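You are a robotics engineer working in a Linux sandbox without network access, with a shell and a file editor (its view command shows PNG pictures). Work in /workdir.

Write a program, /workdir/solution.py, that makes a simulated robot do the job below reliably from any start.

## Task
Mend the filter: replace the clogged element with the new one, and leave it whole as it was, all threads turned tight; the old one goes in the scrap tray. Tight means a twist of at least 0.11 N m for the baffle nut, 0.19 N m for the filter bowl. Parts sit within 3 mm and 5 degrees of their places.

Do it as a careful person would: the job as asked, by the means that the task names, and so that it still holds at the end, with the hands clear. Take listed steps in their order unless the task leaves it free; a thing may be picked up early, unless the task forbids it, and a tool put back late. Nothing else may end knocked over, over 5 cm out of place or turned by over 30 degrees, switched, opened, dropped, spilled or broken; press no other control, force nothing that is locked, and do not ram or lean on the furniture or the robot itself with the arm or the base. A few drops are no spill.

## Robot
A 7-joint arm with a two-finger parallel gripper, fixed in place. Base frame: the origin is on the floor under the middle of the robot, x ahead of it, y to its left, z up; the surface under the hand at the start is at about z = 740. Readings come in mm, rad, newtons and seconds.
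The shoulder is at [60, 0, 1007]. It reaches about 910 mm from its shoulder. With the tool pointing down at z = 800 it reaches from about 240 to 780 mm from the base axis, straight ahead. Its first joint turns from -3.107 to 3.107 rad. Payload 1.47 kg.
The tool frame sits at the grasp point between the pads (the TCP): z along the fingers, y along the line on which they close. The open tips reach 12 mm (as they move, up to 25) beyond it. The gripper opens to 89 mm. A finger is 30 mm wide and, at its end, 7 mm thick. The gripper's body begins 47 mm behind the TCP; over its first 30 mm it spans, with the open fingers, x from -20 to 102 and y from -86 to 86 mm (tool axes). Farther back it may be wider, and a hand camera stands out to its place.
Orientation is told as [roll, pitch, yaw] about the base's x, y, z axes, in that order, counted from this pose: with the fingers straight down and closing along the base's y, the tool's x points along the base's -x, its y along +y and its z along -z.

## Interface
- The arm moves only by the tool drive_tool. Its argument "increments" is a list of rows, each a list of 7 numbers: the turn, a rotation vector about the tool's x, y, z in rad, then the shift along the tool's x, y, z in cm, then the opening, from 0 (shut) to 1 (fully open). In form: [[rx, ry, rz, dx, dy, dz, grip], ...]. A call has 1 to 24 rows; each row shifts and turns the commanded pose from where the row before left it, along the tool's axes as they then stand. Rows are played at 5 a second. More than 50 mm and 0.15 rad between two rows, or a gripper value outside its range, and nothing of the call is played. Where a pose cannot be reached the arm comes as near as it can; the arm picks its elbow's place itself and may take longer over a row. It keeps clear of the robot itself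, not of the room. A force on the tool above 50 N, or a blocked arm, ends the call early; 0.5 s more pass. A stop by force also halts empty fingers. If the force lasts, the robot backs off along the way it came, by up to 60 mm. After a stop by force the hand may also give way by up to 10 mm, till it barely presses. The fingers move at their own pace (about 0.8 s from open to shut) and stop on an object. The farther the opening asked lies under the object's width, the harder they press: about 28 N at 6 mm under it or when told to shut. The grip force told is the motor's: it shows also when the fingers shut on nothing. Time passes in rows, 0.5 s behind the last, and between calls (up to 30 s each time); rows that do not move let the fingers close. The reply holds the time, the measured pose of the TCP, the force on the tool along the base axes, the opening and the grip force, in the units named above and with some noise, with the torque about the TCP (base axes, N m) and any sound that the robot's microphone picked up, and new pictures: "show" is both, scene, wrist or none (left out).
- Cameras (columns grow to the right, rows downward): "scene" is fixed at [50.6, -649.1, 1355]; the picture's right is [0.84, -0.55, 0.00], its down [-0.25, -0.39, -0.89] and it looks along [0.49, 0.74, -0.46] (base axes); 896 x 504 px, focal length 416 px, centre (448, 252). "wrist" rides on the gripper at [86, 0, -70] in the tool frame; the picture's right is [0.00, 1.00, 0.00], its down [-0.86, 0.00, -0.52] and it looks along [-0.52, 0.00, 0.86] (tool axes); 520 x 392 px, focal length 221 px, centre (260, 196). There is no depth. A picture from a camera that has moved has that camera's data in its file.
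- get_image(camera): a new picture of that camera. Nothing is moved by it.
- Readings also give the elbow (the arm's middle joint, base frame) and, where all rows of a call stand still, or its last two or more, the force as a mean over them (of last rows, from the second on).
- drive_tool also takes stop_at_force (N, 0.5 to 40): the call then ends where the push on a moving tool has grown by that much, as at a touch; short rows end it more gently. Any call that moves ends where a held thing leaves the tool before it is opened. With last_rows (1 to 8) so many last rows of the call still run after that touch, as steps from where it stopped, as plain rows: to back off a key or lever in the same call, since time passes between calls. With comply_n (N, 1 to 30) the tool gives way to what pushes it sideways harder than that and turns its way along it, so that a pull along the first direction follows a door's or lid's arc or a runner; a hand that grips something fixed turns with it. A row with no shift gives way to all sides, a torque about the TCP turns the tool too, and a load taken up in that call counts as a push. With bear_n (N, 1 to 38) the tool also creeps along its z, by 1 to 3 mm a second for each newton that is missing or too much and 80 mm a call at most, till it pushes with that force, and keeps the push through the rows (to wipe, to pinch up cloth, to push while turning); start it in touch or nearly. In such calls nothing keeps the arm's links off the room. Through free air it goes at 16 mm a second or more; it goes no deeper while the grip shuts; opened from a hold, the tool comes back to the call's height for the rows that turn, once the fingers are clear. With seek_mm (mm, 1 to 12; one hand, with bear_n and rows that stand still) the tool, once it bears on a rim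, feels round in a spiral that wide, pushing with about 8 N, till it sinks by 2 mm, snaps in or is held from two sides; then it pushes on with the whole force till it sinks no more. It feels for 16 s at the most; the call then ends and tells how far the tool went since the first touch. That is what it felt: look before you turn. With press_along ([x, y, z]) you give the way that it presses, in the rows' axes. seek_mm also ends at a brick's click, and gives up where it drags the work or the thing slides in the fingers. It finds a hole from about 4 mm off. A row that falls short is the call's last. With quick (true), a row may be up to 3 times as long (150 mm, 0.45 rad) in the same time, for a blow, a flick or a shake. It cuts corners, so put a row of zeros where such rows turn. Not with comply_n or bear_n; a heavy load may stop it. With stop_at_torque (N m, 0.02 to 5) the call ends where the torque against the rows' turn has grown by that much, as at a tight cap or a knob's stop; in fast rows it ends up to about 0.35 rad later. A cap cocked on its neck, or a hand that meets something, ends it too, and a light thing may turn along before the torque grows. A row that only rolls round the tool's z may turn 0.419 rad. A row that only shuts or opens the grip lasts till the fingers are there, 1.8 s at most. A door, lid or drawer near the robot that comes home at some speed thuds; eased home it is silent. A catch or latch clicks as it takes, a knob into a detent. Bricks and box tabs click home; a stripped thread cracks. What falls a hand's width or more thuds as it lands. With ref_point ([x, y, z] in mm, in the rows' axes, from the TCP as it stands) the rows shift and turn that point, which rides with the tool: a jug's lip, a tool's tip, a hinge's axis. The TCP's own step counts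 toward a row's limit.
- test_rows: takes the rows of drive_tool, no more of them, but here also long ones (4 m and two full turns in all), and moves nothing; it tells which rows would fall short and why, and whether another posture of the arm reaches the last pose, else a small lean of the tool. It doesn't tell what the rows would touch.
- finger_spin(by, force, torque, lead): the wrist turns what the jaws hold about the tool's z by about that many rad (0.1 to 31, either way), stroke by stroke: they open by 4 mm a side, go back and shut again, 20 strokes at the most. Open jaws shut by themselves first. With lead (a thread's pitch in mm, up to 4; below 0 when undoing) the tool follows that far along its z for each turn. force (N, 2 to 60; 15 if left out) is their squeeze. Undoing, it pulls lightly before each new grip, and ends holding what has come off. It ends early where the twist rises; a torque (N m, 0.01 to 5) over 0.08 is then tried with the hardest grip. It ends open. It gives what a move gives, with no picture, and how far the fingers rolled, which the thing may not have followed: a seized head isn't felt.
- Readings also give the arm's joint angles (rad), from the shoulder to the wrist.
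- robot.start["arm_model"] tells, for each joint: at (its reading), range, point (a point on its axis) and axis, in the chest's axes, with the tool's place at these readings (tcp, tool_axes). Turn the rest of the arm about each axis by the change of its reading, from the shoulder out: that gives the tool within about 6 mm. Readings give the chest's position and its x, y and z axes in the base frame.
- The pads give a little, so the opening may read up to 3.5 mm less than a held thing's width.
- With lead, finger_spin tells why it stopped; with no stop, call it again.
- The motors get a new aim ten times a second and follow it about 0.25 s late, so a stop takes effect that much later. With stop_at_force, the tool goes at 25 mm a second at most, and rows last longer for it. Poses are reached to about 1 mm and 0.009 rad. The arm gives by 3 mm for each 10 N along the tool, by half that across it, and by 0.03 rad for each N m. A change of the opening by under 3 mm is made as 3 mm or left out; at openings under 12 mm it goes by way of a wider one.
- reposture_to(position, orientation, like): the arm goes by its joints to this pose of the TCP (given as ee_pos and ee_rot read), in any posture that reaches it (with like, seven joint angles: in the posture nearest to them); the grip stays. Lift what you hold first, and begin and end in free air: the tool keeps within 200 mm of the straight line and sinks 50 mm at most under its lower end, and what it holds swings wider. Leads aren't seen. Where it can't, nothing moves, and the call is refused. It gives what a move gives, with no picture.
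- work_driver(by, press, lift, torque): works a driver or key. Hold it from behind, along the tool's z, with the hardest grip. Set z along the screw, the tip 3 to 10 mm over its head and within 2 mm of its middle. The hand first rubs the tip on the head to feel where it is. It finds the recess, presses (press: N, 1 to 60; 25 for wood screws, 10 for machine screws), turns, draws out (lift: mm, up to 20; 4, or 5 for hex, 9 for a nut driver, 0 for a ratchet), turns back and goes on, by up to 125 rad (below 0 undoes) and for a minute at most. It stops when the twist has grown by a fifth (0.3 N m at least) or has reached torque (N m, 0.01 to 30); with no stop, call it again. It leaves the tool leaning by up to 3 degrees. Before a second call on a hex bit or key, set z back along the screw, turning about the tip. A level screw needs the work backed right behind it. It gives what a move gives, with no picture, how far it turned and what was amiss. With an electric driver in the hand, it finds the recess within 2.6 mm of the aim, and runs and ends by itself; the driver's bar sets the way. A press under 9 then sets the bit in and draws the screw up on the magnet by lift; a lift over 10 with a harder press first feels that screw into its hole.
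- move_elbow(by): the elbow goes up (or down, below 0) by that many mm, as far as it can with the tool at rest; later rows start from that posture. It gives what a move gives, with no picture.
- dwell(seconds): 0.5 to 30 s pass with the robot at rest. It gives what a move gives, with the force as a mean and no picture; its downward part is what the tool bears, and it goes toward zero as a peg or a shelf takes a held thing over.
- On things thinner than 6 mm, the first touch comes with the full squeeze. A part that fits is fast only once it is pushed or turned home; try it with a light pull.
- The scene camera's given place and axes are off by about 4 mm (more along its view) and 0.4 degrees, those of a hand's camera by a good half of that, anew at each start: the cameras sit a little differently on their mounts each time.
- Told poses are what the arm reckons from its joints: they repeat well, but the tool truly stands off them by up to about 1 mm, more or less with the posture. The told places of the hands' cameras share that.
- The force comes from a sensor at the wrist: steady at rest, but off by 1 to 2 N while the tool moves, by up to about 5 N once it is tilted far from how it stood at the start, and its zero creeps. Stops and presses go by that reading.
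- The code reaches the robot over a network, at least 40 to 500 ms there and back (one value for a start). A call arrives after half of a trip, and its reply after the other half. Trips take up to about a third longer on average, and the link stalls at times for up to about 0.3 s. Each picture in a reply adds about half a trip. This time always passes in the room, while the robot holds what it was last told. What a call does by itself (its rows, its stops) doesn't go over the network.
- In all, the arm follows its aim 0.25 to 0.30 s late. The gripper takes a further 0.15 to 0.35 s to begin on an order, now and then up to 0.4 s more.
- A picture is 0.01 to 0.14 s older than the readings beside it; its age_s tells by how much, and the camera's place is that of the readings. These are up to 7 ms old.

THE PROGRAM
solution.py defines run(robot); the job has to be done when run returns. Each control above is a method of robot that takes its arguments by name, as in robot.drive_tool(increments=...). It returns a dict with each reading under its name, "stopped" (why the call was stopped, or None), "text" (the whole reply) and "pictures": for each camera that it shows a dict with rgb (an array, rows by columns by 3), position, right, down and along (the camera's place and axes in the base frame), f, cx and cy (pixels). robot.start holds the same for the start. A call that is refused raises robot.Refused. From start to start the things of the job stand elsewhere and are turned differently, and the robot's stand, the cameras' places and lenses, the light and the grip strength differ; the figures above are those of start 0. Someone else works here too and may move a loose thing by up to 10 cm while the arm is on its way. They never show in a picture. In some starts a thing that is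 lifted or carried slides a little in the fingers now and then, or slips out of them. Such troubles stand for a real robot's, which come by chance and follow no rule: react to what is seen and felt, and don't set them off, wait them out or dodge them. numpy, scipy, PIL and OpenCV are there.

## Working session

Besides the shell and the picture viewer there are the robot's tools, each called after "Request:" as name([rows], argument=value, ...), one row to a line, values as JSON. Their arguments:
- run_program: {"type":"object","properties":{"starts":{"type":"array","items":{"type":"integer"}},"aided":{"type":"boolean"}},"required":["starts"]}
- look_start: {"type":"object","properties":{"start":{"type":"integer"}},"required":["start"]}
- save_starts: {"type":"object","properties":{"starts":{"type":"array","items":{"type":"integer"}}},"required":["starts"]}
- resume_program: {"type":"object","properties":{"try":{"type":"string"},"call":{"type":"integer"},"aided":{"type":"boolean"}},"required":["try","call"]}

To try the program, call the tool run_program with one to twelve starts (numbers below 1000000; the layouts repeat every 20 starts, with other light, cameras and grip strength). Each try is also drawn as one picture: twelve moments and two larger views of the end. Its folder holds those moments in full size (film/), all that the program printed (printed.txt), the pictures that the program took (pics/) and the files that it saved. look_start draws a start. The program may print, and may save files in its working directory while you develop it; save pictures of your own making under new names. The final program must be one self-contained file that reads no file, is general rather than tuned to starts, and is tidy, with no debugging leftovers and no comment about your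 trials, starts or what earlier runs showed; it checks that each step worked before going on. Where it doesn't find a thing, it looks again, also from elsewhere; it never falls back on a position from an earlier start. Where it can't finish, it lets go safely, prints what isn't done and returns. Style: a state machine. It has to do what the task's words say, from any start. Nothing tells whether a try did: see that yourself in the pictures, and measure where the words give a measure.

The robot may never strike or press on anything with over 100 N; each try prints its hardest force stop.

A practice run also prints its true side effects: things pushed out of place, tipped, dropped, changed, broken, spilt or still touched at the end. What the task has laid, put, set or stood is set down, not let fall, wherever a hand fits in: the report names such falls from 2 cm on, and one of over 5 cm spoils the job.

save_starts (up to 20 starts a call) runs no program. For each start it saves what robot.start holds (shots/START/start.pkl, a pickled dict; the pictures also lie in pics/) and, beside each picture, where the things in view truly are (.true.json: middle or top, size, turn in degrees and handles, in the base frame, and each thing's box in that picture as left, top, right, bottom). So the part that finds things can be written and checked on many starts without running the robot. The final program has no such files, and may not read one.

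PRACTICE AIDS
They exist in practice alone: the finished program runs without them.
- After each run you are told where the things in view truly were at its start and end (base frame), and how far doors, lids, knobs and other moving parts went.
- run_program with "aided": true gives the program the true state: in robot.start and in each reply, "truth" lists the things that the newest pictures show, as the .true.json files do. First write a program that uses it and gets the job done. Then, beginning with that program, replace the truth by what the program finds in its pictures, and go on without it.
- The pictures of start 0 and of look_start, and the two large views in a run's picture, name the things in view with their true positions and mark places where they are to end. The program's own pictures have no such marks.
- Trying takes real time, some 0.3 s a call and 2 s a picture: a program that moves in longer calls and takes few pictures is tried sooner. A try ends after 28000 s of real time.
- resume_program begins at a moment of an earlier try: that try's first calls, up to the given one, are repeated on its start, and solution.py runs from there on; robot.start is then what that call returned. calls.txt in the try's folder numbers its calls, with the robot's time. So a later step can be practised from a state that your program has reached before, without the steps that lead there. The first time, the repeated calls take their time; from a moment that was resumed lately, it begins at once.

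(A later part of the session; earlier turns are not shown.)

```bash
cd /workdir && cat src/e_job.py; cat dev/wrap.py dev/inj_drop.py dev/sm.py dev/rep.py
```

```text
# ---------------------------------------------------------------- the job

ASIDE, SCRAP, FILTER = "set aside", "put in the scrap tray", "fitted"
MAYBE, SURE = 0.2, 0.31                       # match scores
TOUCH = 5.0                                   # the force that counts as a touch

Grasp = namedtuple("Grasp", "pose opening width hinge")


class Mender:
    """A state machine: each state is a method that does one step, checks it and returns the next state."""

    def __init__(self, robot):
        self.arm = Arm(robot)
        self.bowl = Part("filter bowl", BOWL_SHAPE, 48, 84, 51, 29, pitch=2.0, thread=4.0, twist=0.30)
        self.nut = Part("baffle nut", NUT_SHAPE, 98, 30.5, 26, 0, pitch=1.0, thread=6.0, twist=0.20)
        self.old = Part("clogged element", tube("brown"), 60, 42, 28, 6)
        self.new = Part("new element", tube("white"), 60, 42, 28, 6)
        self.steps = [(self.bowl, ASIDE), (self.nut, ASIDE), (self.old, SCRAP),
                      (self.new, FILTER), (self.nut, FILTER), (self.bowl, FILTER), (self.old, SCRAP)]
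        self.top = NOMINAL_TOP
        self.bench = self.tray = self.in_hand = self.hinge = None
        self.rounds = 0

    @property
    def part(self):
        return self.steps[0][0]

    @property
    def goal(self):
        return self.steps[0][1]

    def run(self):
        state, troubles = self.survey, 0
        while state:
            try:
                state = state()
            except (Trouble, self.arm.robot.Refused) as trouble:
                print(f"{self.part.name}: {trouble}")
                troubles += 1
                state = self.recover if troubles < 30 else self.stop(None)

    # ------------------------------------------------------------ getting about

    def heights(self, without=None):
        return self.bench.heights(self.tray, [part for part in (self.bowl, self.nut, self.old, self.new)
                                              if part.centre is not None and part is not without])

    def load_points(self):
        return self.part.shape.points(*self.in_hand) if self.arm.load_width else np.zeros((0, 3))

    def overlap(self, heights, pose, points):
        """How far these points of the tool frame reach down into things; negative if they clear them."""
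        points = carry_points(pose, points)
        return (heights[self.bench.index(points)] - points[:, 2]).max()

    def route(self, goal):
        """Corners of a way up, across and down to the goal, which is raised until it clears things too."""
        arm = self.arm
        if self.bench is None:
            height = max(arm.aim[2, 3], goal[2, 3])
        else:
            heights = self.heights(self.part if arm.load_width else None)
            points = np.vstack([hand_points(arm.width), self.load_points()])
            across = [at_height(pose, 0) for pose in [arm.aim] + arm.path(arm.aim, goal, step=12, swing=0.12)]
            needs = [min(self.overlap(heights, pose, points) + 14, self.top + SURVEY_HEIGHT) for pose in across]
            goal = at_height(goal, max(goal[2, 3], needs[-1]))
            height = max(needs + [goal[2, 3]])
            if not arm.load_width and np.linalg.norm(flat(goal[:3, 3] - arm.aim[:3, 3])) > 40:
                height = max(height, self.top + 150)
        return at_height(arm.aim, max(height, arm.aim[2, 3])), at_height(goal, height), goal

    def hover(self, goal, opening=None):
        """Go up and across until the hand is over the goal.  Returns the goal as the route has it."""
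        arm = self.arm
        up, over, goal = self.route(goal)
        if up[2, 3] > arm.aim[2, 3] + 1:
            arm.move(up, step=20)
        if not arm.load_width and abs(arm.joints[2]) > 1.0:
            arm.move(at_height(arm.aim, self.top + SURVEY_HEIGHT))
            arm.square_up(at_height(goal, self.top + SURVEY_HEIGHT)[:3, 3])
        if opening:
            arm.opening = opening
        arm.move(over, step=20 if arm.load_width else 40)
        return goal

    def travel(self, goal, opening=None):
        self.lower(self.hover(goal, opening))

    def lower(self, goal):
        """Go down to the goal, feeling for anything in the way once the hand is low."""
        arm = self.arm
        if not arm.load_width and arm.aim[2, 3] > max(goal[2, 3], self.top + 170) + 5:
            arm.move(at_height(goal, max(goal[2, 3], self.top + 170)))
        if arm.aim[2, 3] > goal[2, 3] + 1.5 and arm.move(goal, step=8, guard=TOUCH):
            raise Trouble("something is in the way")

    def first_reachable(self, poses):
        """Index of the first of these low poses that the arm can go down to."""
        for index, pose in enumerate(poses[:30]):
            if self.arm.reaches(*self.route(pose)[:2], pose):
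                return index
        raise Trouble("it is out of reach")

    def look_from(self, position, roll=0.0):
        reach = np.linalg.norm(flat(position - SHOULDER))
        position = position + level(rest_yaw(position)) * (reach - np.clip(reach, 280, 760))
        self.travel(tool_pose(position, roll), None if self.arm.load_width else STROKE)
        view = self.arm.look()
        if self.bench:
            self.bench.carve(view)
        return view

    def survey_place(self, heading, reach=580):
        return flat(SHOULDER) + level(heading) * reach + (self.top + SURVEY_HEIGHT) * UP

    # ------------------------------------------------------------ finding things

    def places(self, middle, distance, step=4.0):
        marks = np.arange(-distance, distance + 1, step)
        places = grid(marks, marks, [self.top]) + flat(middle)
        return places[(np.linalg.norm(flat(places - middle), axis=1) <= distance)
                      & (np.linalg.norm(flat(places), axis=1) < REACH)]

    def on_filter(self, part):
        return part.upright and np.linalg.norm(flat(part.centre - self.bench.middle)) < 12

    def seek(self, part, views, middle, distance):
        """The best match for the part near a place: at rest on the bench, or on the filter's axis."""
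        shape = part.shape
        fits = [shape.search(views, self.places(middle, distance, 4.0 if distance < 200 else 6.0))]
        if np.linalg.norm(flat(middle - self.bench.middle)) < distance + 10:
            centres = self.bench.middle + np.outer(np.arange(50, 125, 2.0) - 4 + shape.height / 2, UP)
            fits.append(shape.best_of(views, centres, np.tile(UP, (len(centres), 1)),
                                      lambda centre, axis: shape.refine(views, centre, axis, np.eye(3))))
        return max(fits, key=lambda fit: fit.score)

    def confirm(self, part, place):
        """Look at a place from several sides until two pictures agree on the part's pose."""
        shape, last_view, last_fit, misses = part.shape, None, None, 0
        for roll in (-0.7, 0.7, 2.1, 0.0, -2.1):
            height = np.clip(place[2] + shape.height / 2 + 70, self.top + 170, self.top + 240)
            view = self.look_from(flat(place) + height * UP, roll)
            fit = self.seek(part, [view], place, 135)
            if fit.score < MAYBE:
                misses += 1
                if misses == 2 + bool(last_fit):
                    break
                continue
            if last_fit and np.linalg.norm(fit.centre - last_fit.centre) < 20:
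                views = [last_view, view]
                rest = self.seek(part, views, (fit.centre + last_fit.centre) / 2, 20)
                free = max((self.free_fit(shape, views, guess) for guess in (rest, fit, last_fit)),
                           key=lambda found: found.score)
                best = free if free.score > 1.15 * rest.score else rest
                if best.score > SURE:
                    return best
            last_view, last_fit, place = view, fit, fit.centre
        return None

    @staticmethod
    def free_fit(shape, views, guess):
        side = unit(np.cross(guess.axis, np.eye(3)[np.abs(guess.axis).argmin()]))
        return shape.weigh(views, shape.refine(views, guess.centre, guess.axis, np.eye(3),
                                               [side, np.cross(guess.axis, side)], reach=3.0))

    def guesses(self, part):
        """Places worth a close look: where the part was last, then what high views of the bench suggest."""
        if part.centre is not None:
            yield part.centre
        middle = self.bench.middle if part.centre is None else part.centre
        heading = rest_yaw(middle) - np.pi
        for swing, reach, roll in ((0, 600, 0), (0.5, 580, 0), (-0.5, 580, 0), (0, 480, 2.4), (1.0, 520, 0),
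                                   (-1.0, 520, 0), (0.3, 650, -1.6), (-0.3, 650, 1.6)):
            position = self.survey_place(heading + swing, reach)
            fit = self.seek(part, [self.look_from(position, roll)], position, 380)
            if fit.score > MAYBE:
                yield fit.centre

    def see_tray(self, view):
        tray = find_tray(view, self.top)
        self.tray = tray or self.tray
        return tray

    def locate_tray(self):
        """Look at the tray from above; where it was last, else round the filter."""
        heading = rest_yaw(self.bench.middle) - np.pi
        places = [flat(self.tray.centre) + (self.top + 220) * UP] * 2 if self.tray else []
        for roll, position in zip((0, 1.5, 0, 0, 0, 0, 0), places + [self.survey_place(heading + swing)
                                                                     for swing in (0.4, -0.4, 0, 0.9, -0.9)]):
            if self.see_tray(self.look_from(position, roll)):
                return
        raise Trouble("the scrap tray is not to be seen")

    def measure_load(self):
        """See how far the part has slid along the fingers."""
        view, (centre, axis) = self.arm.look(), self.in_hand
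        slides = np.arange(-10, 35, 0.5)
        centres = centre + np.outer(slides, UP)
        axes = np.tile(self.arm.pose[:3, :3] @ axis, (len(slides), 1))
        scores = self.part.shape.match([view], carry_points(self.arm.pose, centres), axes, 0.8) - 0.002 * np.abs(slides)
        if scores.max() > 0.1:
            self.in_hand = centres[scores.argmax()], axis
        self.track_load()

    def track_load(self):
        self.part.seen(carry_points(self.arm.pose, self.in_hand[0]), self.arm.pose[:3, :3] @ self.in_hand[1])

    # ------------------------------------------------------------ states: survey

    def survey(self):
        """Sweep the bench for the filter, starting where the hand is."""
        arm = self.arm
        start = rest_yaw(arm.pose[:3, 3]) - np.pi
        arm.opening = STROKE
        arm.move(at_height(arm.aim, max(arm.aim[2, 3], self.top + SURVEY_HEIGHT)))
        for heading in sorted(np.arange(-1.1, 1.7, 0.45), key=lambda heading: abs(heading - start - 0.5)):
            position = self.survey_place(heading)
            arm.square_up(position)
            fit = BOWL_SHAPE.search([arm.look()], self.places(position, 330) + self.bowl.seat * UP, BOWL_SHAPE.rests[:1])
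            if fit.score > MAYBE and self.calibrate(fit.centre):
                return self.map_bench
        return self.stop("the filter was not found")

    def calibrate(self, centre):
        """Find the filter's axis from all sides, and with it how far the camera sits off its told place."""
        shape, arm = BOWL_SHAPE, self.arm
        view = self.look_from(centre + 170 * UP)
        guesses = centre + grid(*[np.arange(-30, 31, 3.0)] * 3)
        fit = shape.best_of([view], guesses, np.tile(UP, (len(guesses), 1)),
                            lambda centre, axis: shape.refine([view], centre, axis, np.eye(3)))
        if fit.score < SURE:
            return False
        views, mounts = [], []
        for roll in (-2.5, -1.5, -0.5, 0.5, 1.5, 2.5):
            views.append(self.look_from(fit.centre + 100 * UP, roll))
            mounts.append(np.hstack([np.eye(2), -arm.pose[:2, :2]]))
        fits = [shape.refine([view], fit.centre, UP, np.eye(3), reach=3.0) for view in views]
        height = np.median([fit.centre[2] for fit in fits])
        fits = [shape.refine([view], flat(fit.centre) + height * UP, UP, np.eye(3)[:2]) for view, fit in zip(views, fits)]
        terms = np.array([mount for mount, fit in zip(mounts, fits) if fit.score > SURE]).reshape(-1, 4)
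        seen = np.ravel([fit.centre[:2] for fit in fits if fit.score > SURE])
        solution = np.linalg.lstsq(terms, seen, rcond=None)[0]
        if len(seen) < 8 or np.abs(terms @ solution - seen).max() > 2:
            return False
        arm.camera[:2] += solution[2:]
        self.top = height - shape.height / 2 - self.bowl.seat
        self.bench = Bench(np.array([*solution[:2], self.top]))
        for part in (self.bowl, self.nut, self.old):
            part.seen(self.bench.middle + (part.seat + part.shape.height / 2) * UP, UP)
        for view in views:
            self.bench.carve(view)
        return True

    def map_bench(self):
        """Find the tray, the new element and the free room, then feel for the bench's true height."""
        arm, bench = self.arm, self.bench
        heading = rest_yaw(bench.middle) - np.pi
        views = [self.look_from(self.survey_place(heading + swing, reach))
                 for swing, reach in ((-0.45, 580), (0, 640), (0, 480), (0.45, 580))]
        fit = self.seek(self.new, views[1:3], bench.middle, 350)
        if fit.score > MAYBE:
            self.new.seen(fit.centre, fit.axis)
            bench.tracked |= bench.near(fit.centre, 32)
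        if not any(self.see_tray(view) for view in views[::-1]):
            self.locate_tray()
        bench.tracked |= self.tray.beyond(bench.cells) < 18
        spot = bench.free_spot(self.heights(), bench.middle)
        self.travel(tool_pose(spot + (finger_tip(30) + 14) * UP), 30)
        if not arm.move(shifted(arm.aim, -26 * UP), step=1.2, guard=TOUCH):
            bench.refused |= bench.near(spot, 60)
            raise Trouble("no bench was felt")
        arm.drive([arm.aim] * 8, bear_n=3)
        error = arm.pose[2, 3] - finger_tip(arm.width) - self.top
        arm.move(shifted(arm.aim, 30 * UP), step=10)
        arm.camera[2] -= error
        self.top += error
        bench.raise_by(error)
        return self.find

    # ------------------------------------------------------------ states: taking a part

    def find(self):
        """See where the part in question is, and choose what to do about it."""
        part = self.part
        fit = next(filter(None, (self.confirm(part, place) for place in self.guesses(part))), None)
        if fit is None:
            return self.stop(f"the {part.name} was not found")
        part.seen(fit.centre, fit.axis)
        if self.goal_met():
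            del self.steps[0]
            self.rounds = 0
            return self.find if self.steps else self.stop(None)
        self.rounds += 1
        if self.rounds > 10:
            return self.stop(f"the {part.name} could not be handled")
        return self.unscrew if part.pitch and self.on_filter(part) else self.pick_up
< truncated lines 298-475 >
            poses = [self.rest_on(tray.centre + TRAY_FLOOR * UP, np.column_stack([np.cross(y, -UP), y, -UP]))
                     for y in (long_side, -long_side)]
            pose = min(poses, key=lambda pose: abs(roll_and_lean(pose)[0]))
            self.hover(pose)
            if not self.see_tray(arm.look()):
                self.locate_tray()
            elif np.linalg.norm(self.tray.centre - tray.centre) < 15:
                return self.touch_down(pose)
        raise Trouble("the tray does not stay in its place")

    def upright_over(self, rise, roll):
        """The pose that holds the part upright on the filter's axis, this far above its seat."""
        part = self.part
        axes = tool_pose(self.bench.middle, roll)[:3, :3]
        axes = turn(np.cross(axes @ self.in_hand[1], UP)) @ axes
        return pose_of(axes, self.bench.middle + (part.seat + rise + part.shape.height / 2) * UP - axes @ self.in_hand[0])

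    def fit(self):
        """Lower the part over the stud until it rests on its seat or on its thread."""
        arm, part = self.arm, self.part
        roll = -2.2 if part.pitch else 0.0
        clear = self.heights(part)[self.bench.index(self.bench.middle)] - self.top - part.seat + 14
        self.hover(self.upright_over(clear, roll))
        self.measure_load()
        if not arm.move(self.upright_over(part.thread + 10, roll), step=3, guard=TOUCH):
            arm.move(self.upright_over(part.thread - 8, roll), step=1.2, guard=TOUCH)
        self.measure_load()
        if self.rise() > 5 and not part.pitch:
            arm.drive([arm.aim] * 3, bear_n=8, seek_mm=4)
            self.measure_load()
        if self.rise() > 2 * part.thread + 5:
            raise Trouble("it does not go on")
        if part.pitch:
            return self.start_thread
        self.let_go()
        return self.find

    def start_thread(self):
        """Give the part most of a turn under a light push; a light pull then tells if the thread has caught."""
        arm, part = self.arm, self.part
        about = pose_of(np.eye(3), self.bench.middle)
        poses = [about @ pose_of(turn(-angle * UP), 0) @ np.linalg.inv(about) @ arm.aim
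                 for angle in np.linspace(0, 4.4, 25)[1:]]
        bound = arm.drive(poses, bear_n=4, stop_at_torque=0.6 * part.twist)
        arm.aim = arm.pose
        self.track_load()
        if bound:
            arm.drive(arm.path(arm.aim, self.upright_over(self.rise() + 1, -2.7)),
                      stop_at_torque=part.twist)
            raise Trouble("its thread binds")
        if not arm.move(shifted(arm.aim, 6 * UP), step=1, guard=6):
            raise Trouble("its thread has not caught")
        arm.set_jaws(part.width + 14)
        return self.tighten

    def tighten(self):
        arm, part = self.arm, self.part
        rise = part.thread - 0.7 * part.pitch
        for _ in range(6):
            arm.move(self.over_thread(rise, roll_and_lean(arm.aim)[0]), step=3)
            stopped, rolled = arm.spin(by=31, force=30, lead=part.pitch, torque=part.twist)
            rise = max(rise - abs(rolled) / (2 * np.pi) * part.pitch, 0.0)
            if "nothing" in stopped:
                break
            part.tight = bool(stopped) and self.holds_twist(rise)
            if part.tight:
                break
        arm.set_jaws(part.width + 19)
        arm.move(shifted(arm.aim, 35 * UP), step=10)
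        part.seen(self.bench.middle + (part.seat + part.shape.height / 2) * UP, UP)
        return self.find

    def holds_twist(self, rise):
        """Grip the part afresh and turn it on slowly; true if it resists with well over the twist required."""
        arm, part = self.arm, self.part
        arm.set_jaws(part.width + 14)
        arm.move(self.over_thread(rise, 0.0), step=3)
        arm.set_jaws(0.0)
        holds = arm.drive([self.over_thread(rise, roll) for roll in np.arange(1, 15) * 0.03],
                          stop_at_torque=0.8 * part.twist)
        arm.set_jaws(part.width + 14)
        return holds

    # ------------------------------------------------------------ states: trouble and the end

    def recover(self):
        """Get the hand out of the way: with the part if it is still held, else open."""
        arm = self.arm
        if arm.load_width:
            caught = arm.move(self.route(arm.aim)[0], step=10, guard=10)
            self.track_load()
            if not caught:
                return self.set_down
        elif self.in_hand and arm.opening == 0:
            self.part.centre = flat(carry_points(arm.pose, self.in_hand[0])) + (self.top + 20) * UP
            arm.robot.dwell(seconds=3)
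        if arm.opening == 0:
            arm.set_jaws(min(max(arm.width, self.part.width) + 16, STROKE))
        arm.move(at_height(arm.aim, max(arm.aim[2, 3], self.top + 180)), step=10, guard=15)
        return self.find if self.bench and self.tray else self.map_bench if self.bench else self.survey

    def stop(self, reason):
        """The last state: set down whatever is held, take the hand away and tell what is left undone."""
        def leave():
            arm = self.arm
            for last_step in (lambda: arm.load_width and self.set_down(),
                              lambda: arm.move(at_height(arm.aim, self.top + SURVEY_HEIGHT), step=25)):
                try:
                    last_step()
                except (Trouble, arm.robot.Refused) as trouble:
                    print(f"While leaving: {trouble}")
            if self.steps:
                undone = "; ".join(f"{part.name} {goal}" for part, goal in dict.fromkeys(self.steps))
                print(f"Stopped, as {reason or 'too much went wrong'}. Not done: {undone}.")
            else:
                print("The filter is mended and tight, and the clogged element is in the scrap tray.")
        return leave


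def run(robot):
    Mender(robot).run()


# ================= development wrapper
import builtins, pickle, time, traceback
np.set_printoptions(suppress=True, precision=1, linewidth=250)
_run = run
class Spy:
    def __init__(s, robot):
        s.r=robot; s.start=robot.start; s.Refused=robot.Refused; s.log=[]; s.f=open('trace.txt','w'); s.n=0; s.T={}; s.state=''; s.clock=0; s.upd(robot.start)
    def w(s,*x): builtins.print(*x,file=s.f,flush=True)
    def upd(s,o):
        for t in o.get('truth') or []: s.T[t['name']]=t
    def __getattr__(s,name):
        def call(**k):
            s.n+=1
            try: o=getattr(s.r,name)(**k)
            except s.Refused as e: s.w('   #%d %s REFUSED %s'%(s.n,name,e)); raise
            s.upd(o); kk={a:b for a,b in k.items() if a not in('increments','position','orientation','like')}
            if name=='test_rows':
                s.n-=0; s.w('   #%d test %s'%(s.n,o['text'][:150])); return o
            s.clock=o.get('clock',s.clock)
            s.w('   #%d %s%s%s t=%.0f p%s r%s F%s w%s j%s'%(s.n,name[:5],len(k.get('increments',[])) or '',kk or '',s.clock,o.get('ee_pos'),[round(v,2) for v in o.get('ee_rot',[])],o.get('force'),o.get('width'),[round(v,1) for v in o.get('joint angles',[])]),
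                *['%s=%s'%(a,str(o[a])[:110]) for a in o if o[a] and a not in('text','clock','ee_pos','ee_rot','force','mean force','ft_torque','width','grip_force','joint angles','elbow','chest position','chest axes','truth','pictures') and not a.startswith('joints allow')])
            for c,pic in o.get('pictures',{}).items():
                q=dict(pic); q['rgb']=cv2.imencode('.png',np.asarray(pic['rgb']))[1]
                s.log.append(dict(tag=s.state,n=s.n,cam=c,pic=q,p=np.array(o['ee_pos']),R=Rotation.from_euler('xyz',o['ee_rot']).as_matrix()@TOOL_DOWN,width=o['width'],truth=o.get('truth'),mount=s.m.arm.camera.copy(),top=s.m.top))
            return o
        return call
import zlib
def save(spy,m,name):
    plain=lambda o:{k:v for k,v in o.__dict__.items() if not callable(v) and k not in('robot','reply','arm','bench','steps','tray','shape') and not isinstance(v,Part)}
    d=dict(state=name,m=plain(m),arm=plain(m.arm),bench=plain(m.bench),tray=tuple(m.tray),steps=len(m.steps),parts={k:plain(v) for k,v in m.__dict__.items() if isinstance(v,Part)},T=spy.T,n=spy.n)
    open('state_%d.z'%spy.n,'wb').write(zlib.compress(pickle.dumps(d),1)); spy.w('  saved',spy.n)
def restore(spy,path):
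    d=pickle.loads(zlib.decompress(open(path,'rb').read()))
    spy.start=dict(spy.start); spy.start['pictures']={'wrist':{'position':[0,0,0]}}
    m=Mender(spy); m.__dict__.update(d['m']); m.arm.__dict__.update(d['arm']); m.bench=Bench(d['bench']['middle']); m.bench.__dict__.update(d['bench']); m.tray=Tray(*d['tray'])
    m.steps=m.steps[len(m.steps)-d['steps']:]
    for k,v in d['parts'].items(): getattr(m,k).__dict__.update(v)
    spy.T=d['T']; spy.n=d['n']; spy.first=d['state']
    return m
def spy_on(robot):
    spy=Spy(robot); m=restore(spy,RESUME) if 'RESUME' in globals() else Mender(spy); spy.m=m
    def err(part,c):
        t=spy.T.get(part.name); return '' if not t or c is None else 'err %s tilt %s'%(c-t['centre'],t['tilt'])
    def hook(name,after=None,state=False):
        f=getattr(m,name)
        def g(*a,**k):
            if name in('find','tighten'): save(spy,m,name)
            if state: spy.state=name+':'+(m.part.name if m.steps else ''); spy.w('STATE',spy.state,m.goal if m.steps else '','t=%.0f'%spy.clock,'cpu %.0f'%time.process_time())
            try: r=f(*a,**k)
            except Trouble as e:
                if state: spy.w('TROUBLE',e)
                raise
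            if after: after(r,*a)
            return r
        setattr(m,name,g)
    for n in 'survey find unscrew pick_up lift set_down bin fit start_thread tighten recover'.split(): hook(n,state=True)
    hook('map_bench',lambda r:spy.w('  MAP top %.1f shift'%m.top,m.arm.camera-[86,0,-70],'tray',m.tray.centre,m.tray.half*2,spy.T.get('scrap',{}).get('top'),'new',m.new.centre,err(m.new,m.new.centre)),state=True)
    hook('calibrate',lambda r,c:spy.w('  CAL',r,c,m.bench and m.bench.middle,m.arm.camera-[86,0,-70],err(m.bowl,m.bowl.centre)))
    hook('seek',lambda r,part,v,*a:spy.w('  seek',len(v),r.centre,np.round(r.axis,2).tolist(),'%.2f'%r.score,err(part,r.centre)))
    hook('confirm',lambda r,part,p:spy.w('  CONFIRM',part.name,r and (r.centre,np.round(r.axis,2).tolist(),round(float(r.score),2),err(part,r.centre))))
    hook('measure_load',lambda r:spy.w('  LOAD',m.in_hand[0],np.round(m.in_hand[1],3).tolist(),'foot',m.part.foot-m.bench.middle-m.part.seat*UP,err(m.part,m.part.centre)))
    hook('see_tray',lambda r,v:spy.w('  tray',r and (r.centre,r.half*2),spy.T.get('scrap',{}).get('top')))
    if 'RESUME' in globals(): m.survey=getattr(m,spy.first)
    return spy,m
def run(robot):
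    spy,m=spy_on(robot)
    try:
        if 'inject' in globals(): inject(spy,m)
        else: m.run()
    except Exception:
        spy.w(traceback.format_exc()); raise
    finally:
        spy.w('END t=%.0f cpu %.0f'%(spy.clock,time.process_time()))
        pickle.dump(spy.log,open('log.pkl','wb'))
        if m.bench: np.savez_compressed('map.npz',h=m.heights()-m.top,bare=m.bench.carved[0],mid=m.bench.middle)
DROPS=globals().get('DROPS',2); SEED=globals().get('SEED',0)
def inject(spy,m):
    arm=m.arm; rng=np.random.default_rng(int(abs(sum(spy.start['ee_pos']))*10)+SEED); done={}; hover=m.hover
    def h(goal,opening=None):
        key=(m.part.name,m.goal)
        if arm.load_width and m.hinge is None and done.get(key,0)<(DROPS if m.goal==FILTER else 1):
            done[key]=done.get(key,0)+1; m.rounds=0
            up,over,_=m.route(goal); arm.move(up,step=20); P=arm.path(arm.aim,over,step=20)
            k=int(rng.uniform(0.15,0.9)*len(P)); w=arm.load_width; arm.load_width=None
            rows=arm.rows(P[:k+3]) if k+3<=24 else None
            if rows is None: arm.drive(P[:k-10]); P=P[k-10:]; k=10; rows=arm.rows(P[:k+3])
            for r in rows[max(k-2,0):]: r[6]=(w+12)/89
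            arm.note(spy.drive_tool(increments=rows)); arm.aim=arm.pose; spy.dwell(seconds=1); arm.opening=0; spy.w('TROUBLE DROP at',arm.pose[:3,3])
            raise Trouble('injected')
        return hover(goal,opening)
    m.hover=h
    pr=builtins.print
    globals()['print']=lambda *a:None if 'injected' in a[0] else pr(*a)
    m.run()
import sys,re
for r in sys.argv[1:]:
    print('=====',r); out=''
    for l in open(f'/workdir/runs/{r}/trace.txt'):
        l=l.rstrip()
        if l.startswith('STATE'):
            m=re.match(r'STATE (\w+):(\S*) ?(\S*) .*t=(\d+)',l); out+=(' | ' if m[1]!='find' else '\n')+m[1]+(':'+m[2]+'@'+m[4] if m[1]=='find' else '')
        elif l.startswith('TROUBLE'): out+=' !!'+l[8:]
        elif l.startswith('  CAL'): out+=l[1:].replace('  ',' ')
        elif l.startswith('  MAP'): out+=' '+l[2:50]
        elif l.startswith('  LOAD'):
            m=re.search(r'LOAD (\[.*?\]).*foot (\[.*?\]) ?(err \[.*\])?',l); out+=' L%s f%s %s'%(m[1].split()[-1].strip(']') or m[1],m[2].strip('] ').split()[-1],re.sub(' +',' ',m[3] or ''))
        elif l.startswith('  seek'): out+=' '+re.search(r'\] (-?\d\.\d\d)',l)[1].lstrip('0')
        elif l.startswith('  CONFIRM'):
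            m=re.search(r"array\(\[(.*?)\]\), (\[.*?\]), ([\d.]+), '(.*)'",l); out+=' C'+('None' if not m else re.sub(' +',' ','(%s)%s %s'%(','.join('%.0f'%float(x) for x in m[1].split(',')),'' if m[2]=='[0.0, 0.0, 1.0]' else m[2],m[4].replace(' tilt 0',''))))
        elif ' finge' in l:
            m=re.search(r'fingers rolled=(\S+)',l); s=re.search(r'stopped=(.{0,40})',l); out+=' S'+(m[1] if m else '')+('"%s"'%s[1] if s else '')
        elif l.startswith('END'): out+='\n'+l
        elif l.startswith('Traceback') or 'REFUSED' in l: out+='\n'+l
    print(out)
import sys,time,pickle
from show import sheet
exec(open('/workdir/final.py').read())
np.set_printoptions(suppress=True,precision=2,linewidth=200)
def load(run):
    L=pickle.load(open(f'/workdir/runs/{run}/log.pkl','rb'))
    for l in L:
        if l['pic']['rgb'].ndim<3: l['pic']['rgb']=cv2.imdecode(l['pic']['rgb'],1)
    return L
def byn(L): return {l['n']:l for l in L}
def tr(l,name):
    for t in l['truth'] or []:
        if t['name']==name: return t
def view(l):
    eye=l['p']+l['R']@l['mount'] if 'mount' in l else l['pic']['position']+l['R']@l.get('shift',np.zeros(3))
    return View(l['pic'],eye,[b@l['R'].T+l['p'] for b in jaw_blocks(l['width'])])
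SH={'filter bowl':BOWL_SHAPE,'baffle nut':NUT_SHAPE,'new element':tube('white'),'clogged element':tube('brown')}
def overlay(l,v,S,fit,half=None,out=300,gain=1.5):
    half=half or max(S.radius,S.height/2)*1.5
    uv=v.project(fit.centre); h=half*v.focal/((fit.centre-v.eye)@v.axes[2]); s=out/(2*h)
    M=np.array([[s,0,out/2-s*uv[0]],[0,s,out/2-s*uv[1]]])
    im=cv2.warpAffine(l['pic']['rgb'],M,(out,out),flags=cv2.INTER_CUBIC); im=np.uint8(np.clip(im*gain,0,255))
    P,sh=S.outline(v,fit.centre[None],fit.axis[None])
    for p in P[0][sh[0]>0.4].mean(1):
        q=M@[*p,1]; cv2.circle(im,tuple(np.int32(np.round(q*8))),9,(255,255,0),-1,cv2.LINE_AA,3)
    return im
```

```bash
cd /workdir && sed -n 282,480p src/e_job.py
```

```text
    def find(self):
        """See where the part in question is, and choose what to do about it."""
        part = self.part
        fit = next(filter(None, (self.confirm(part, place) for place in self.guesses(part))), None)
        if fit is None:
            return self.stop(f"the {part.name} was not found")
        part.seen(fit.centre, fit.axis)
        if self.goal_met():
            del self.steps[0]
            self.rounds = 0
            return self.find if self.steps else self.stop(None)
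        self.rounds += 1
        if self.rounds > 10:
            return self.stop(f"the {part.name} could not be handled")
        return self.unscrew if part.pitch and self.on_filter(part) else self.pick_up

    def goal_met(self):
        part = self.part
        if self.goal == FILTER:
            miss = part.foot - self.bench.middle - part.seat * UP
            return np.linalg.norm(miss) < 2.5 and part.axis[2] > 0.996 and (part.tight or not part.pitch)
        if self.goal == SCRAP:
            if self.tray.beyond(part.centre) < 120 and not self.on_filter(part) and not self.see_tray(self.arm.look()):
                self.locate_tray()
            return self.tray.beyond(part.centre) < -10 and part.centre[2] < self.top + 28
        return (part.upright and np.linalg.norm(flat(part.centre - self.bench.middle)) > 115
                and self.tray.beyond(part.centre) > part.shape.radius + 15)

    def rise(self):
        """How far the part is above its seat."""
        return self.part.foot[2] - self.top - self.part.seat

    def over_thread(self, rise, roll):
        """The pose that grips the part on the filter's axis, this far above its seat."""
        return tool_pose(self.bench.middle + (self.part.seat + rise + self.part.grip) * UP, roll)

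    def unscrew(self):
        arm, part = self.arm, self.part
        rise = self.rise() if self.rise() > 2 else 0.0
        self.travel(self.over_thread(rise + 30, 0.0), part.width + 19)
        self.lower(self.over_thread(rise, 0.0))
        part.tight, most = False, max(rise, part.thread)
        for _ in range(8):
            stopped, rolled = arm.spin(by=-31, force=30, lead=-part.pitch)
            if "still held" in stopped:
                break
            if "nothing" in stopped:
                raise Trouble(stopped)
            rise = min(rise + abs(rolled) / (2 * np.pi) * part.pitch, most)
            arm.move(self.over_thread(rise, roll_and_lean(arm.aim)[0]), step=3)
            if stopped:
                arm.spin(by=0.8, force=30, torque=part.twist)
        else:
            raise Trouble("it does not come off its thread")
        if abs(arm.width - part.width) > 4:
            raise Trouble("it is not gripped where it should be")
        arm.load_width, self.hinge = arm.width, None
        self.in_hand = (part.grip - part.shape.height / 2) * UP, -UP
        return self.lift

    def grasps(self):
        """Ways to take the part as it rests.  A leaning hand can right it by a quarter turn about the hinge."""
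        part = self.part
        if part.upright:
            position = flat(part.centre) + (part.foot[2] + part.grip) * UP
            return [Grasp(tool_pose(position, roll), part.width + spare, part.width, None)
                    for roll in np.linspace(-2.6, 2.6, 21) for spare in (19, 9)]
        width, grasps = 2 * part.shape.radius, []
        if part.axis[2] < -0.8:
            ends = level(np.arange(16) * np.pi / 8)
        else:
            ends = [unit(flat(part.axis))] + ([] if part.pitch else [-unit(flat(part.axis))])
        for end in ends:
            hinge, point = np.cross(end, UP), part.centre + part.hold * end
            for side, lean in ((1, 0), (-1, 0), (1, 0.55), (-1, 1.02)) if self.goal != SCRAP else ((1, 0), (-1, 0)):
                z = -np.cos(lean) * UP - np.sin(lean) * end
                axes = np.column_stack([np.cross(side * hinge, z), side * hinge, z])
                height = max(point[2], self.support() + 2 + 15 * (np.cos(lean) + np.sin(lean)))
                position = flat(point) + height * UP - (finger_tip(width) - 15) * z
                grasps += [Grasp(within_reach(axes, position), width + spare, width, side * np.eye(3)[1] * bool(lean))
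                           for spare in (19, 9)]
        return grasps

    def support(self):
        """The height of what the part rests on."""
        return max(self.part.shape.points(self.part.centre, self.part.axis)[:, 2].min(), self.top)

    def pick_up(self):
        arm, part = self.arm, self.part
        heights = self.heights(part)

        def cost(grasp):
            overlap = self.overlap(heights, grasp.pose, hand_points(grasp.opening))
            merely_moves = grasp.hinge is not None and not grasp.hinge.any()
            roll = abs(roll_and_lean(grasp.pose)[0])
            return (10 * max(overlap, 0) + 0.3 * max(overlap + 12, 0) + roll + 30 * max(roll - 2.7, 0)
                    + 150 * abs(grasp.pose[2, 1]) + 8 * merely_moves + 3 * (grasp.opening < grasp.width + 15))

        grasps = sorted(self.grasps(), key=cost)
        grasp = grasps[self.first_reachable([grasp.pose for grasp in grasps])]
        self.travel(shifted(grasp.pose, 40 * UP), grasp.opening)
        pose = grasp.pose
        if not self.on_filter(part):
            fit = part.shape.refine([arm.look()], part.centre, part.axis, np.eye(3)[:2], reach=1.0)
            if fit.score < MAYBE or np.linalg.norm(fit.centre - part.centre) > 5:
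                raise Trouble("it is no longer where it was")
            pose, part.centre = shifted(pose, fit.centre - part.centre), fit.centre
        self.lower(shifted(pose, 8 * UP))
        if arm.move(pose, step=2, guard=TOUCH):
            if arm.pose[2, 3] > pose[2, 3] + 5:
                raise Trouble("the fingers met something")
            arm.move(shifted(arm.aim, 1.5 * UP))
        arm.set_jaws(0.0)
        if not grasp.width - 6 < arm.width < 2 * part.shape.radius + 3:
            raise Trouble("the grip missed it")
        axes = arm.pose[:3, :3]
        self.in_hand = (part.centre - arm.pose[:3, 3]) @ axes * [1, 0, 1], unit(part.axis @ axes * [1, 0, 1])
        arm.load_width, self.hinge = arm.width, grasp.hinge
        return self.lift

    def lift(self):
        """Raise the part straight up until it is clear, and make sure that nothing holds it."""
        arm = self.arm
        if arm.move(self.route(arm.aim)[0], step=10, guard=10):
            arm.set_jaws(arm.width + 16)
            raise Trouble("it is caught")
        self.track_load()
        if self.goal == SCRAP:
            return self.bin
        square = self.hinge is None and self.in_hand[1][2] < -0.998 and abs(self.in_hand[0][0]) < 3
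        return self.fit if self.goal == FILTER and square else self.set_down

    # ------------------------------------------------------------ states: putting a part

    def rest_on(self, place, axes):
        """The pose with these axes that holds the part just on top of a place."""
        axes = within_reach(axes, place + self.part.grip * UP)[:3, :3]
        lowest = (self.load_points() @ axes.T)[:, 2].min()
        return pose_of(axes, place - flat(axes @ self.in_hand[0]) - lowest * UP)

    def touch_down(self, pose):
        """Lower the part until it rests on something, and let go of it there."""
        arm = self.arm
        if not arm.move(shifted(pose, 12 * UP), step=5, guard=TOUCH) and not arm.move(shifted(pose, -9 * UP), 1.5, TOUCH):
            raise Trouble("nothing was felt under it")
        if arm.pose[2, 3] > pose[2, 3] + 12:
            self.measure_load()
            if self.support() > self.top + 14:
                raise Trouble("it met something on the way down")
        self.let_go()
        return self.find

    def let_go(self):
        arm = self.arm
        self.track_load()
        arm.set_jaws(arm.width + 16)
        arm.move(shifted(arm.aim, 35 * UP), step=10)

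    def set_down(self):
        """Stand the part on a free spot of the bench, as nearly upright as the grip allows."""
        arm, bench = self.arm, self.bench
        heights = self.heights(self.part)
        spot = bench.free_spot(heights, self.part.centre)
        axes = arm.aim[:3, :3]
        axis = axes @ self.in_hand[1]
        if self.hinge is None:
            axes = turn(np.cross(axis, UP)) @ axes
        else:
            axes = axes @ turn(self.hinge * np.pi / 2)
        points = hand_points(arm.width + 16)

        def cost(pose):
            roll, lean = roll_and_lean(pose)
            lying = flat(pose[:3, :3] @ self.in_hand[1])
            radial = abs(np.cross(lean, UP) @ level(rest_yaw(spot))) + abs(lying @ level(rest_yaw(spot)))
            overlap = self.overlap(np.where(heights > self.top + 8, heights, 0), pose, points)
            return 10 * max(overlap, 0) + 0.3 * max(overlap + 20, 0) + abs(roll) + 30 * max(abs(roll) - 2.7, 0) + 3 * radial

        poses = sorted((self.rest_on(spot, turn(angle * UP) @ axes) for angle in np.arange(24) * np.pi / 12), key=cost)
        try:
            pose = poses[self.first_reachable(poses)]
            self.hover(pose)
            return self.touch_down(pose)
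        except Trouble:
            bench.refused |= bench.near(spot, 15 * bool(arm.load_width))
            raise

    def bin(self):
        """Set the part down in the middle of the tray, following the tray if it is moved."""
        arm = self.arm
        for _ in range(5):
            tray = self.tray
            long_side = tray.axes[tray.half.argmax()]
            poses = [self.rest_on(tray.centre + TRAY_FLOOR * UP, np.column_stack([np.cross(y, -UP), y, -UP]))
                     for y in (long_side, -long_side)]
            pose = min(poses, key=lambda pose: abs(roll_and_lean(pose)[0]))
            self.hover(pose)
            if not self.see_tray(arm.look()):
```

```bash
cd /workdir && python dev/sm.py 026_start14 026_start12 | cut -c1-700; grep -n -B6 -A3 REFUSED runs/026_start12/trace.txt | cut -c1-260
```

```text
===== 026_start14
 | survey CAL True [538.8 307.4 838. ] [550. 300.2 738.3] [ 2.3 0.3 -0.7] err [ 0.  0.2 -1.7] tilt 0 | map_bench .63 MAP top 740.4 shift [ 2.3  0.3 -2.7] tray [543.2
find:filter@74 .39 .41 .39 C(550,300,838) err [-0.1 0.5 0.5] | unscrew S-12.235 S-3.665"it has come off its thread and is still " | lift !!it slipped out of the fingers | recover
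find:filter@187 .36 .34 .34 C(551,300,842)[-0.03, 0.0, 1.0] err [ 0.6 0.3 -0. ] | unscrew S-3.334"it has come off its thread and is still " | lift | set_down !!DROP at [554.9 236.6 951.4] !!injected | recover
find:filter@250 .18 .15 CNone .09 .10 .39 .31 .41 .35 C(358,-88,766)[0.85, -0.53, -0.01] err [-0.3 0.5 0.4] tilt 91 | pick_up | lift | set_down L7.3 f-6.2 err [ -3.5 -12.3 15.7] !!it met something on the way down | recover | set_down L15.8 f-14.8 err [ 6.6 10.4 7.2]
find:filter@325 .46 .27 .33 C(343,-269,766)[0.66, 0.75, -0.01] err [-0.9 0.7 0.4] tilt 92 | pick_up | lift | set_down
find:filter@371 .51 .58 .52 C(350,-258,790) err [0.3 0.5 0.4]
find:baffle@385 .74 .79 .70 C(550,300,847) err [-0.2 0.2 0.7] | unscrew S-15.882 S-12.566 S-9.425"it has come off its thread and is still " | lift | set_down !!DROP at [562.4 175.5 890.9] !!injected | recover
find:baffle@603 .96 .93 .88 C(559,197,749) err [-0.7 0.8 0.9] | pick_up | lift | set_down
find:baffle@632 .96 .94 .89 C(565,150,749) err [-0.6 0.2 0.9]
find:clogged@641 .40 .45 .43 C(550,300,819) err [-0.2 0.5 0.2] | pick_up | lift | bin !!DROP at [544.2 460.4 902.1] !!injected | recover
find:clogged@675 .42 .37 .35 C(571,404,754)[-0.61, -0.79, 0.0] err [-0.6 0.9 0.4] tilt 90 | pick_up | lift | bin
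find:clogged@711 .44 .46 .30 C(546,501,759)[-1.0, -0.01, 0.0] err [0.1 0.4 1.4] tilt 90
find:new@724 .65 .68 .65 C(474,364,759) err [-0.6 -0. 0.4] | pick_up | lift | fit !!DROP at [535.1 313.7 902.4] !!injected | recover
find:new@756 .12 .20 CNone .62 .67 .70 .62 C(391,498,759) err [-0.9 0.3 0.4] | pick_up | lift | fit !!DROP at [550.2 299.6 900.4] !!injected | recover
find:new@803 .14 .10 CNone .45 .56 .55 .52 C(390,517,754)[-0.59, 0.81, 0.0] err [-0.6 -0.1 0.4] tilt 90 | pick_up | lift | set_down
find:new@853 .69 .69 .66 C(395,516,759) err [-1.1 0.8 0.4] | pick_up | lift | fit L[-0.6  0.  24. ] f59.8 err [-0.6 0.1 0.1] L23.5 f-0.2 err [ 0.1 -0.1 0.1]
find:new@897 .62 .68 .63 C(550,301,820) err [0.4 0.6 0.5]
find:baffle@906 .97 .97 .90 C(565,150,749) err [-0.7 0.5 0.9] | pick_up | lift | fit !!DROP at [558.5 221.4 891.5] !!injected | recover
find:baffle@940 .88 .99 .88 C(560,192,749) err [-0.5 0.7 0.9] | pick_up | lift | fit !!DROP at [556.7 231.4 891.7] !!injected | recover
find:baffle@972 .79 .84 .75 C(558,214,749) err [-0.8 -0.1 0.9] | pick_up | lift | fit L24.5 f20.9 err [ 0.3 0.1 -0.2] L24.5 f5.8 err [ 0.3 -0.2 0.7] | start_thread | tighten S16.755 S15.359 S1.1"the twist at the wrist rose to the torqu"
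find:baffle@1182 .71 .74 .63 C(550,300,846) err [-0.1 0.2 0.5]
find:filter@1191 .51 .57 .53 C(350,-258,790) err [0.3 0.7 0.4] | pick_up | lift | fit !!DROP at [485.9 114.5 950.7] !!injected | recover
find:filter@1234 .34 .37 .33 C(493,40,768)[0.97, -0.23, -0.03] err [-0.4 1.2 2.4] tilt 91 | pick_up | lift | set_down
find:filter@1269 .39 .42 .37 C(519,94,766)[-0.02, 1.0, -0.01] err [-0.8 0.1 0.4] tilt 92 | pick_up | lift | set_down
find:filter@1306 .33 .41 .34 C(520,95,766)[-0.28, 0.96, -0.01] err [-0.3 -0.2 0.4] tilt 92 | pick_up | lift | set_down
find:filter@1352 .51 .51 .50 C(520,96,790) err [0.3 0. 0.4] | pick_up | lift | fit !!DROP at [550.5 300.2 954.7] !!injected | recover
find:filter@1395 .04 .04 CNone .41 .39 .41 .35 C(494,21,766)[0.3, 0.95, -0.01] err [-0.1 0.1 0.4] tilt 91 | pick_up | lift | set_down !!it slipped out of the fingers | recover
find:filter@1461 .37 .45 .40 C(508,141,766)[-0.16, 0.99, -0.01] err [-0.7 0.4 0.4] tilt 91 | pick_up | lift | set_down
find:filter@1505 .39 .33 .32 C(513,143,768)[0.42, -0.91, -0.02] err [-0.1 0.8 2. ] tilt 91 | pick_up | lift | set_down
find:filter@1546 .49 .51 .50 C(515,139,790) err [0.2 0.4 0.4] | pick_up | lift | fit L34.9 f78. err [0.1 0.1 0.4] L34.9 f5.2 err [0.4 0.2 1.6] | start_thread | tighten S7.802"the twist at the wrist rose to the torqu"
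find:filter@1662 .44 .45 .44 C(550,300,839) err [-0.1 0.5 0.6]
find:clogged@1671 .43 .47 .29 C(546,502,759)[-1.0, 0.0, 0.0] err [-0.1 0.6 0.7] tilt 90
END t=1692 cpu 164
===== 026_start12
 | survey CAL True [547.2 152.4 838. ] [550. 150.4 737. ] [ 2.7 1.6 -0.3] err [ 0.  0.4 -3. ] tilt 0 | map_bench .65 MAP top 740.2 shift [ 2.7  1.6 -3.5] tray [545.2
find:filter@85 .51 .47 .48 C(550,150,838) err [ 0.2 0.2 -0.3] | unscrew S-12.235 S-3.142"it has come off its thread and is still " | lift | set_down !!DROP at [558.3  66.2 950.3] !!injected | recover
find:filter@214 .09 .08 CNone .31 .26 .43 .33 C(594,-133,766)[0.0, 1.0, -0.01] err [-0.2 -0.1 0.2] tilt 92 | pick_up | lift | set_down
find:filter@293 .51 .61 .56 C(594,-49,790) err [0.5 0.4 0.2]
find:baffle@309 .75 .95 .77 C(550,150,846) err [-0.2 0.4 0.2] | unscrew S-15.882 S-12.566 S-9.425"it has come off its thread and is still " | lift | set_down !!DROP at [495.6 179.1 891.1] !!injected | recover
find:baffle@530 .11 .30 .11 .15 CNone .17 .19 .16 .16 .08 .21 .10 .09 CNone
   #139 drive_tool REFUSED row 1 steps farther than a row can; nothing moved | recover
find:baffle@616 .12 .27 .12 .16 CNone .14 .23 .04 .03 CNone .16 .15 .07 .19 .13 .16
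END t=721 cpu 49
198-   #135 drive1 t=606 p[260.4, -195.1, 911.1] r[-0.0, 0.0, 3.06] F[-0.3, 0.1, 0.6] w88.8 j[-0.6, -0.6, -0.1, 2.8, -0.1, 1.0, -0.6]
199-   #136 drive11 t=609 p[260.2, -196.3, 910.9] r[0.0, 0.0, 1.66] F[-0.4, -0.3, 0.3] w88.8 j[-0.9, -0.6, 0.1, 2.8, 0.1, 1.0, 0.6]
200-   #137 drive2{'show': 'wrist'} t=610 p[260.2, -196.3, 910.9] r[0.0, 0.0, 1.67] F[-0.4, -0.4, 0.4] w88.8 j[-0.9, -0.6, 0.1, 2.8, 0.1, 1.0, 0.6]
201-  seek 1 [ 178.8 -103.8  755.1] [0.94, -0.01, -0.34] 0.09 err [1110.8  825.2  740.1] tilt 110
202-  CONFIRM baffle nut None
203-   #138 drive10 t=614 p[260.1, -195.7, 1100.6] r[0.0, 0.0, 1.67] F[0.0, -0.1, 0.3] w88.8 j[-0.9, -0.7, 0.1, 2.2, 0.1, 1.6, 0.6]
204:   #139 drive_tool REFUSED row 1 steps farther than a row can; nothing moved
205-STATE recover:baffle nut set aside t=614 cpu 40
206-   #140 drive1{'stop_at_force': 15} t=616 p[260.0, -195.7, 1100.3] r[0.0, 0.0, 1.67] F[-0.1, 0.0, 0.4] w88.8 j[-0.9, -0.7, 0.1, 2.2, 0.1, 1.6, 0.6]
207-  saved 140
```

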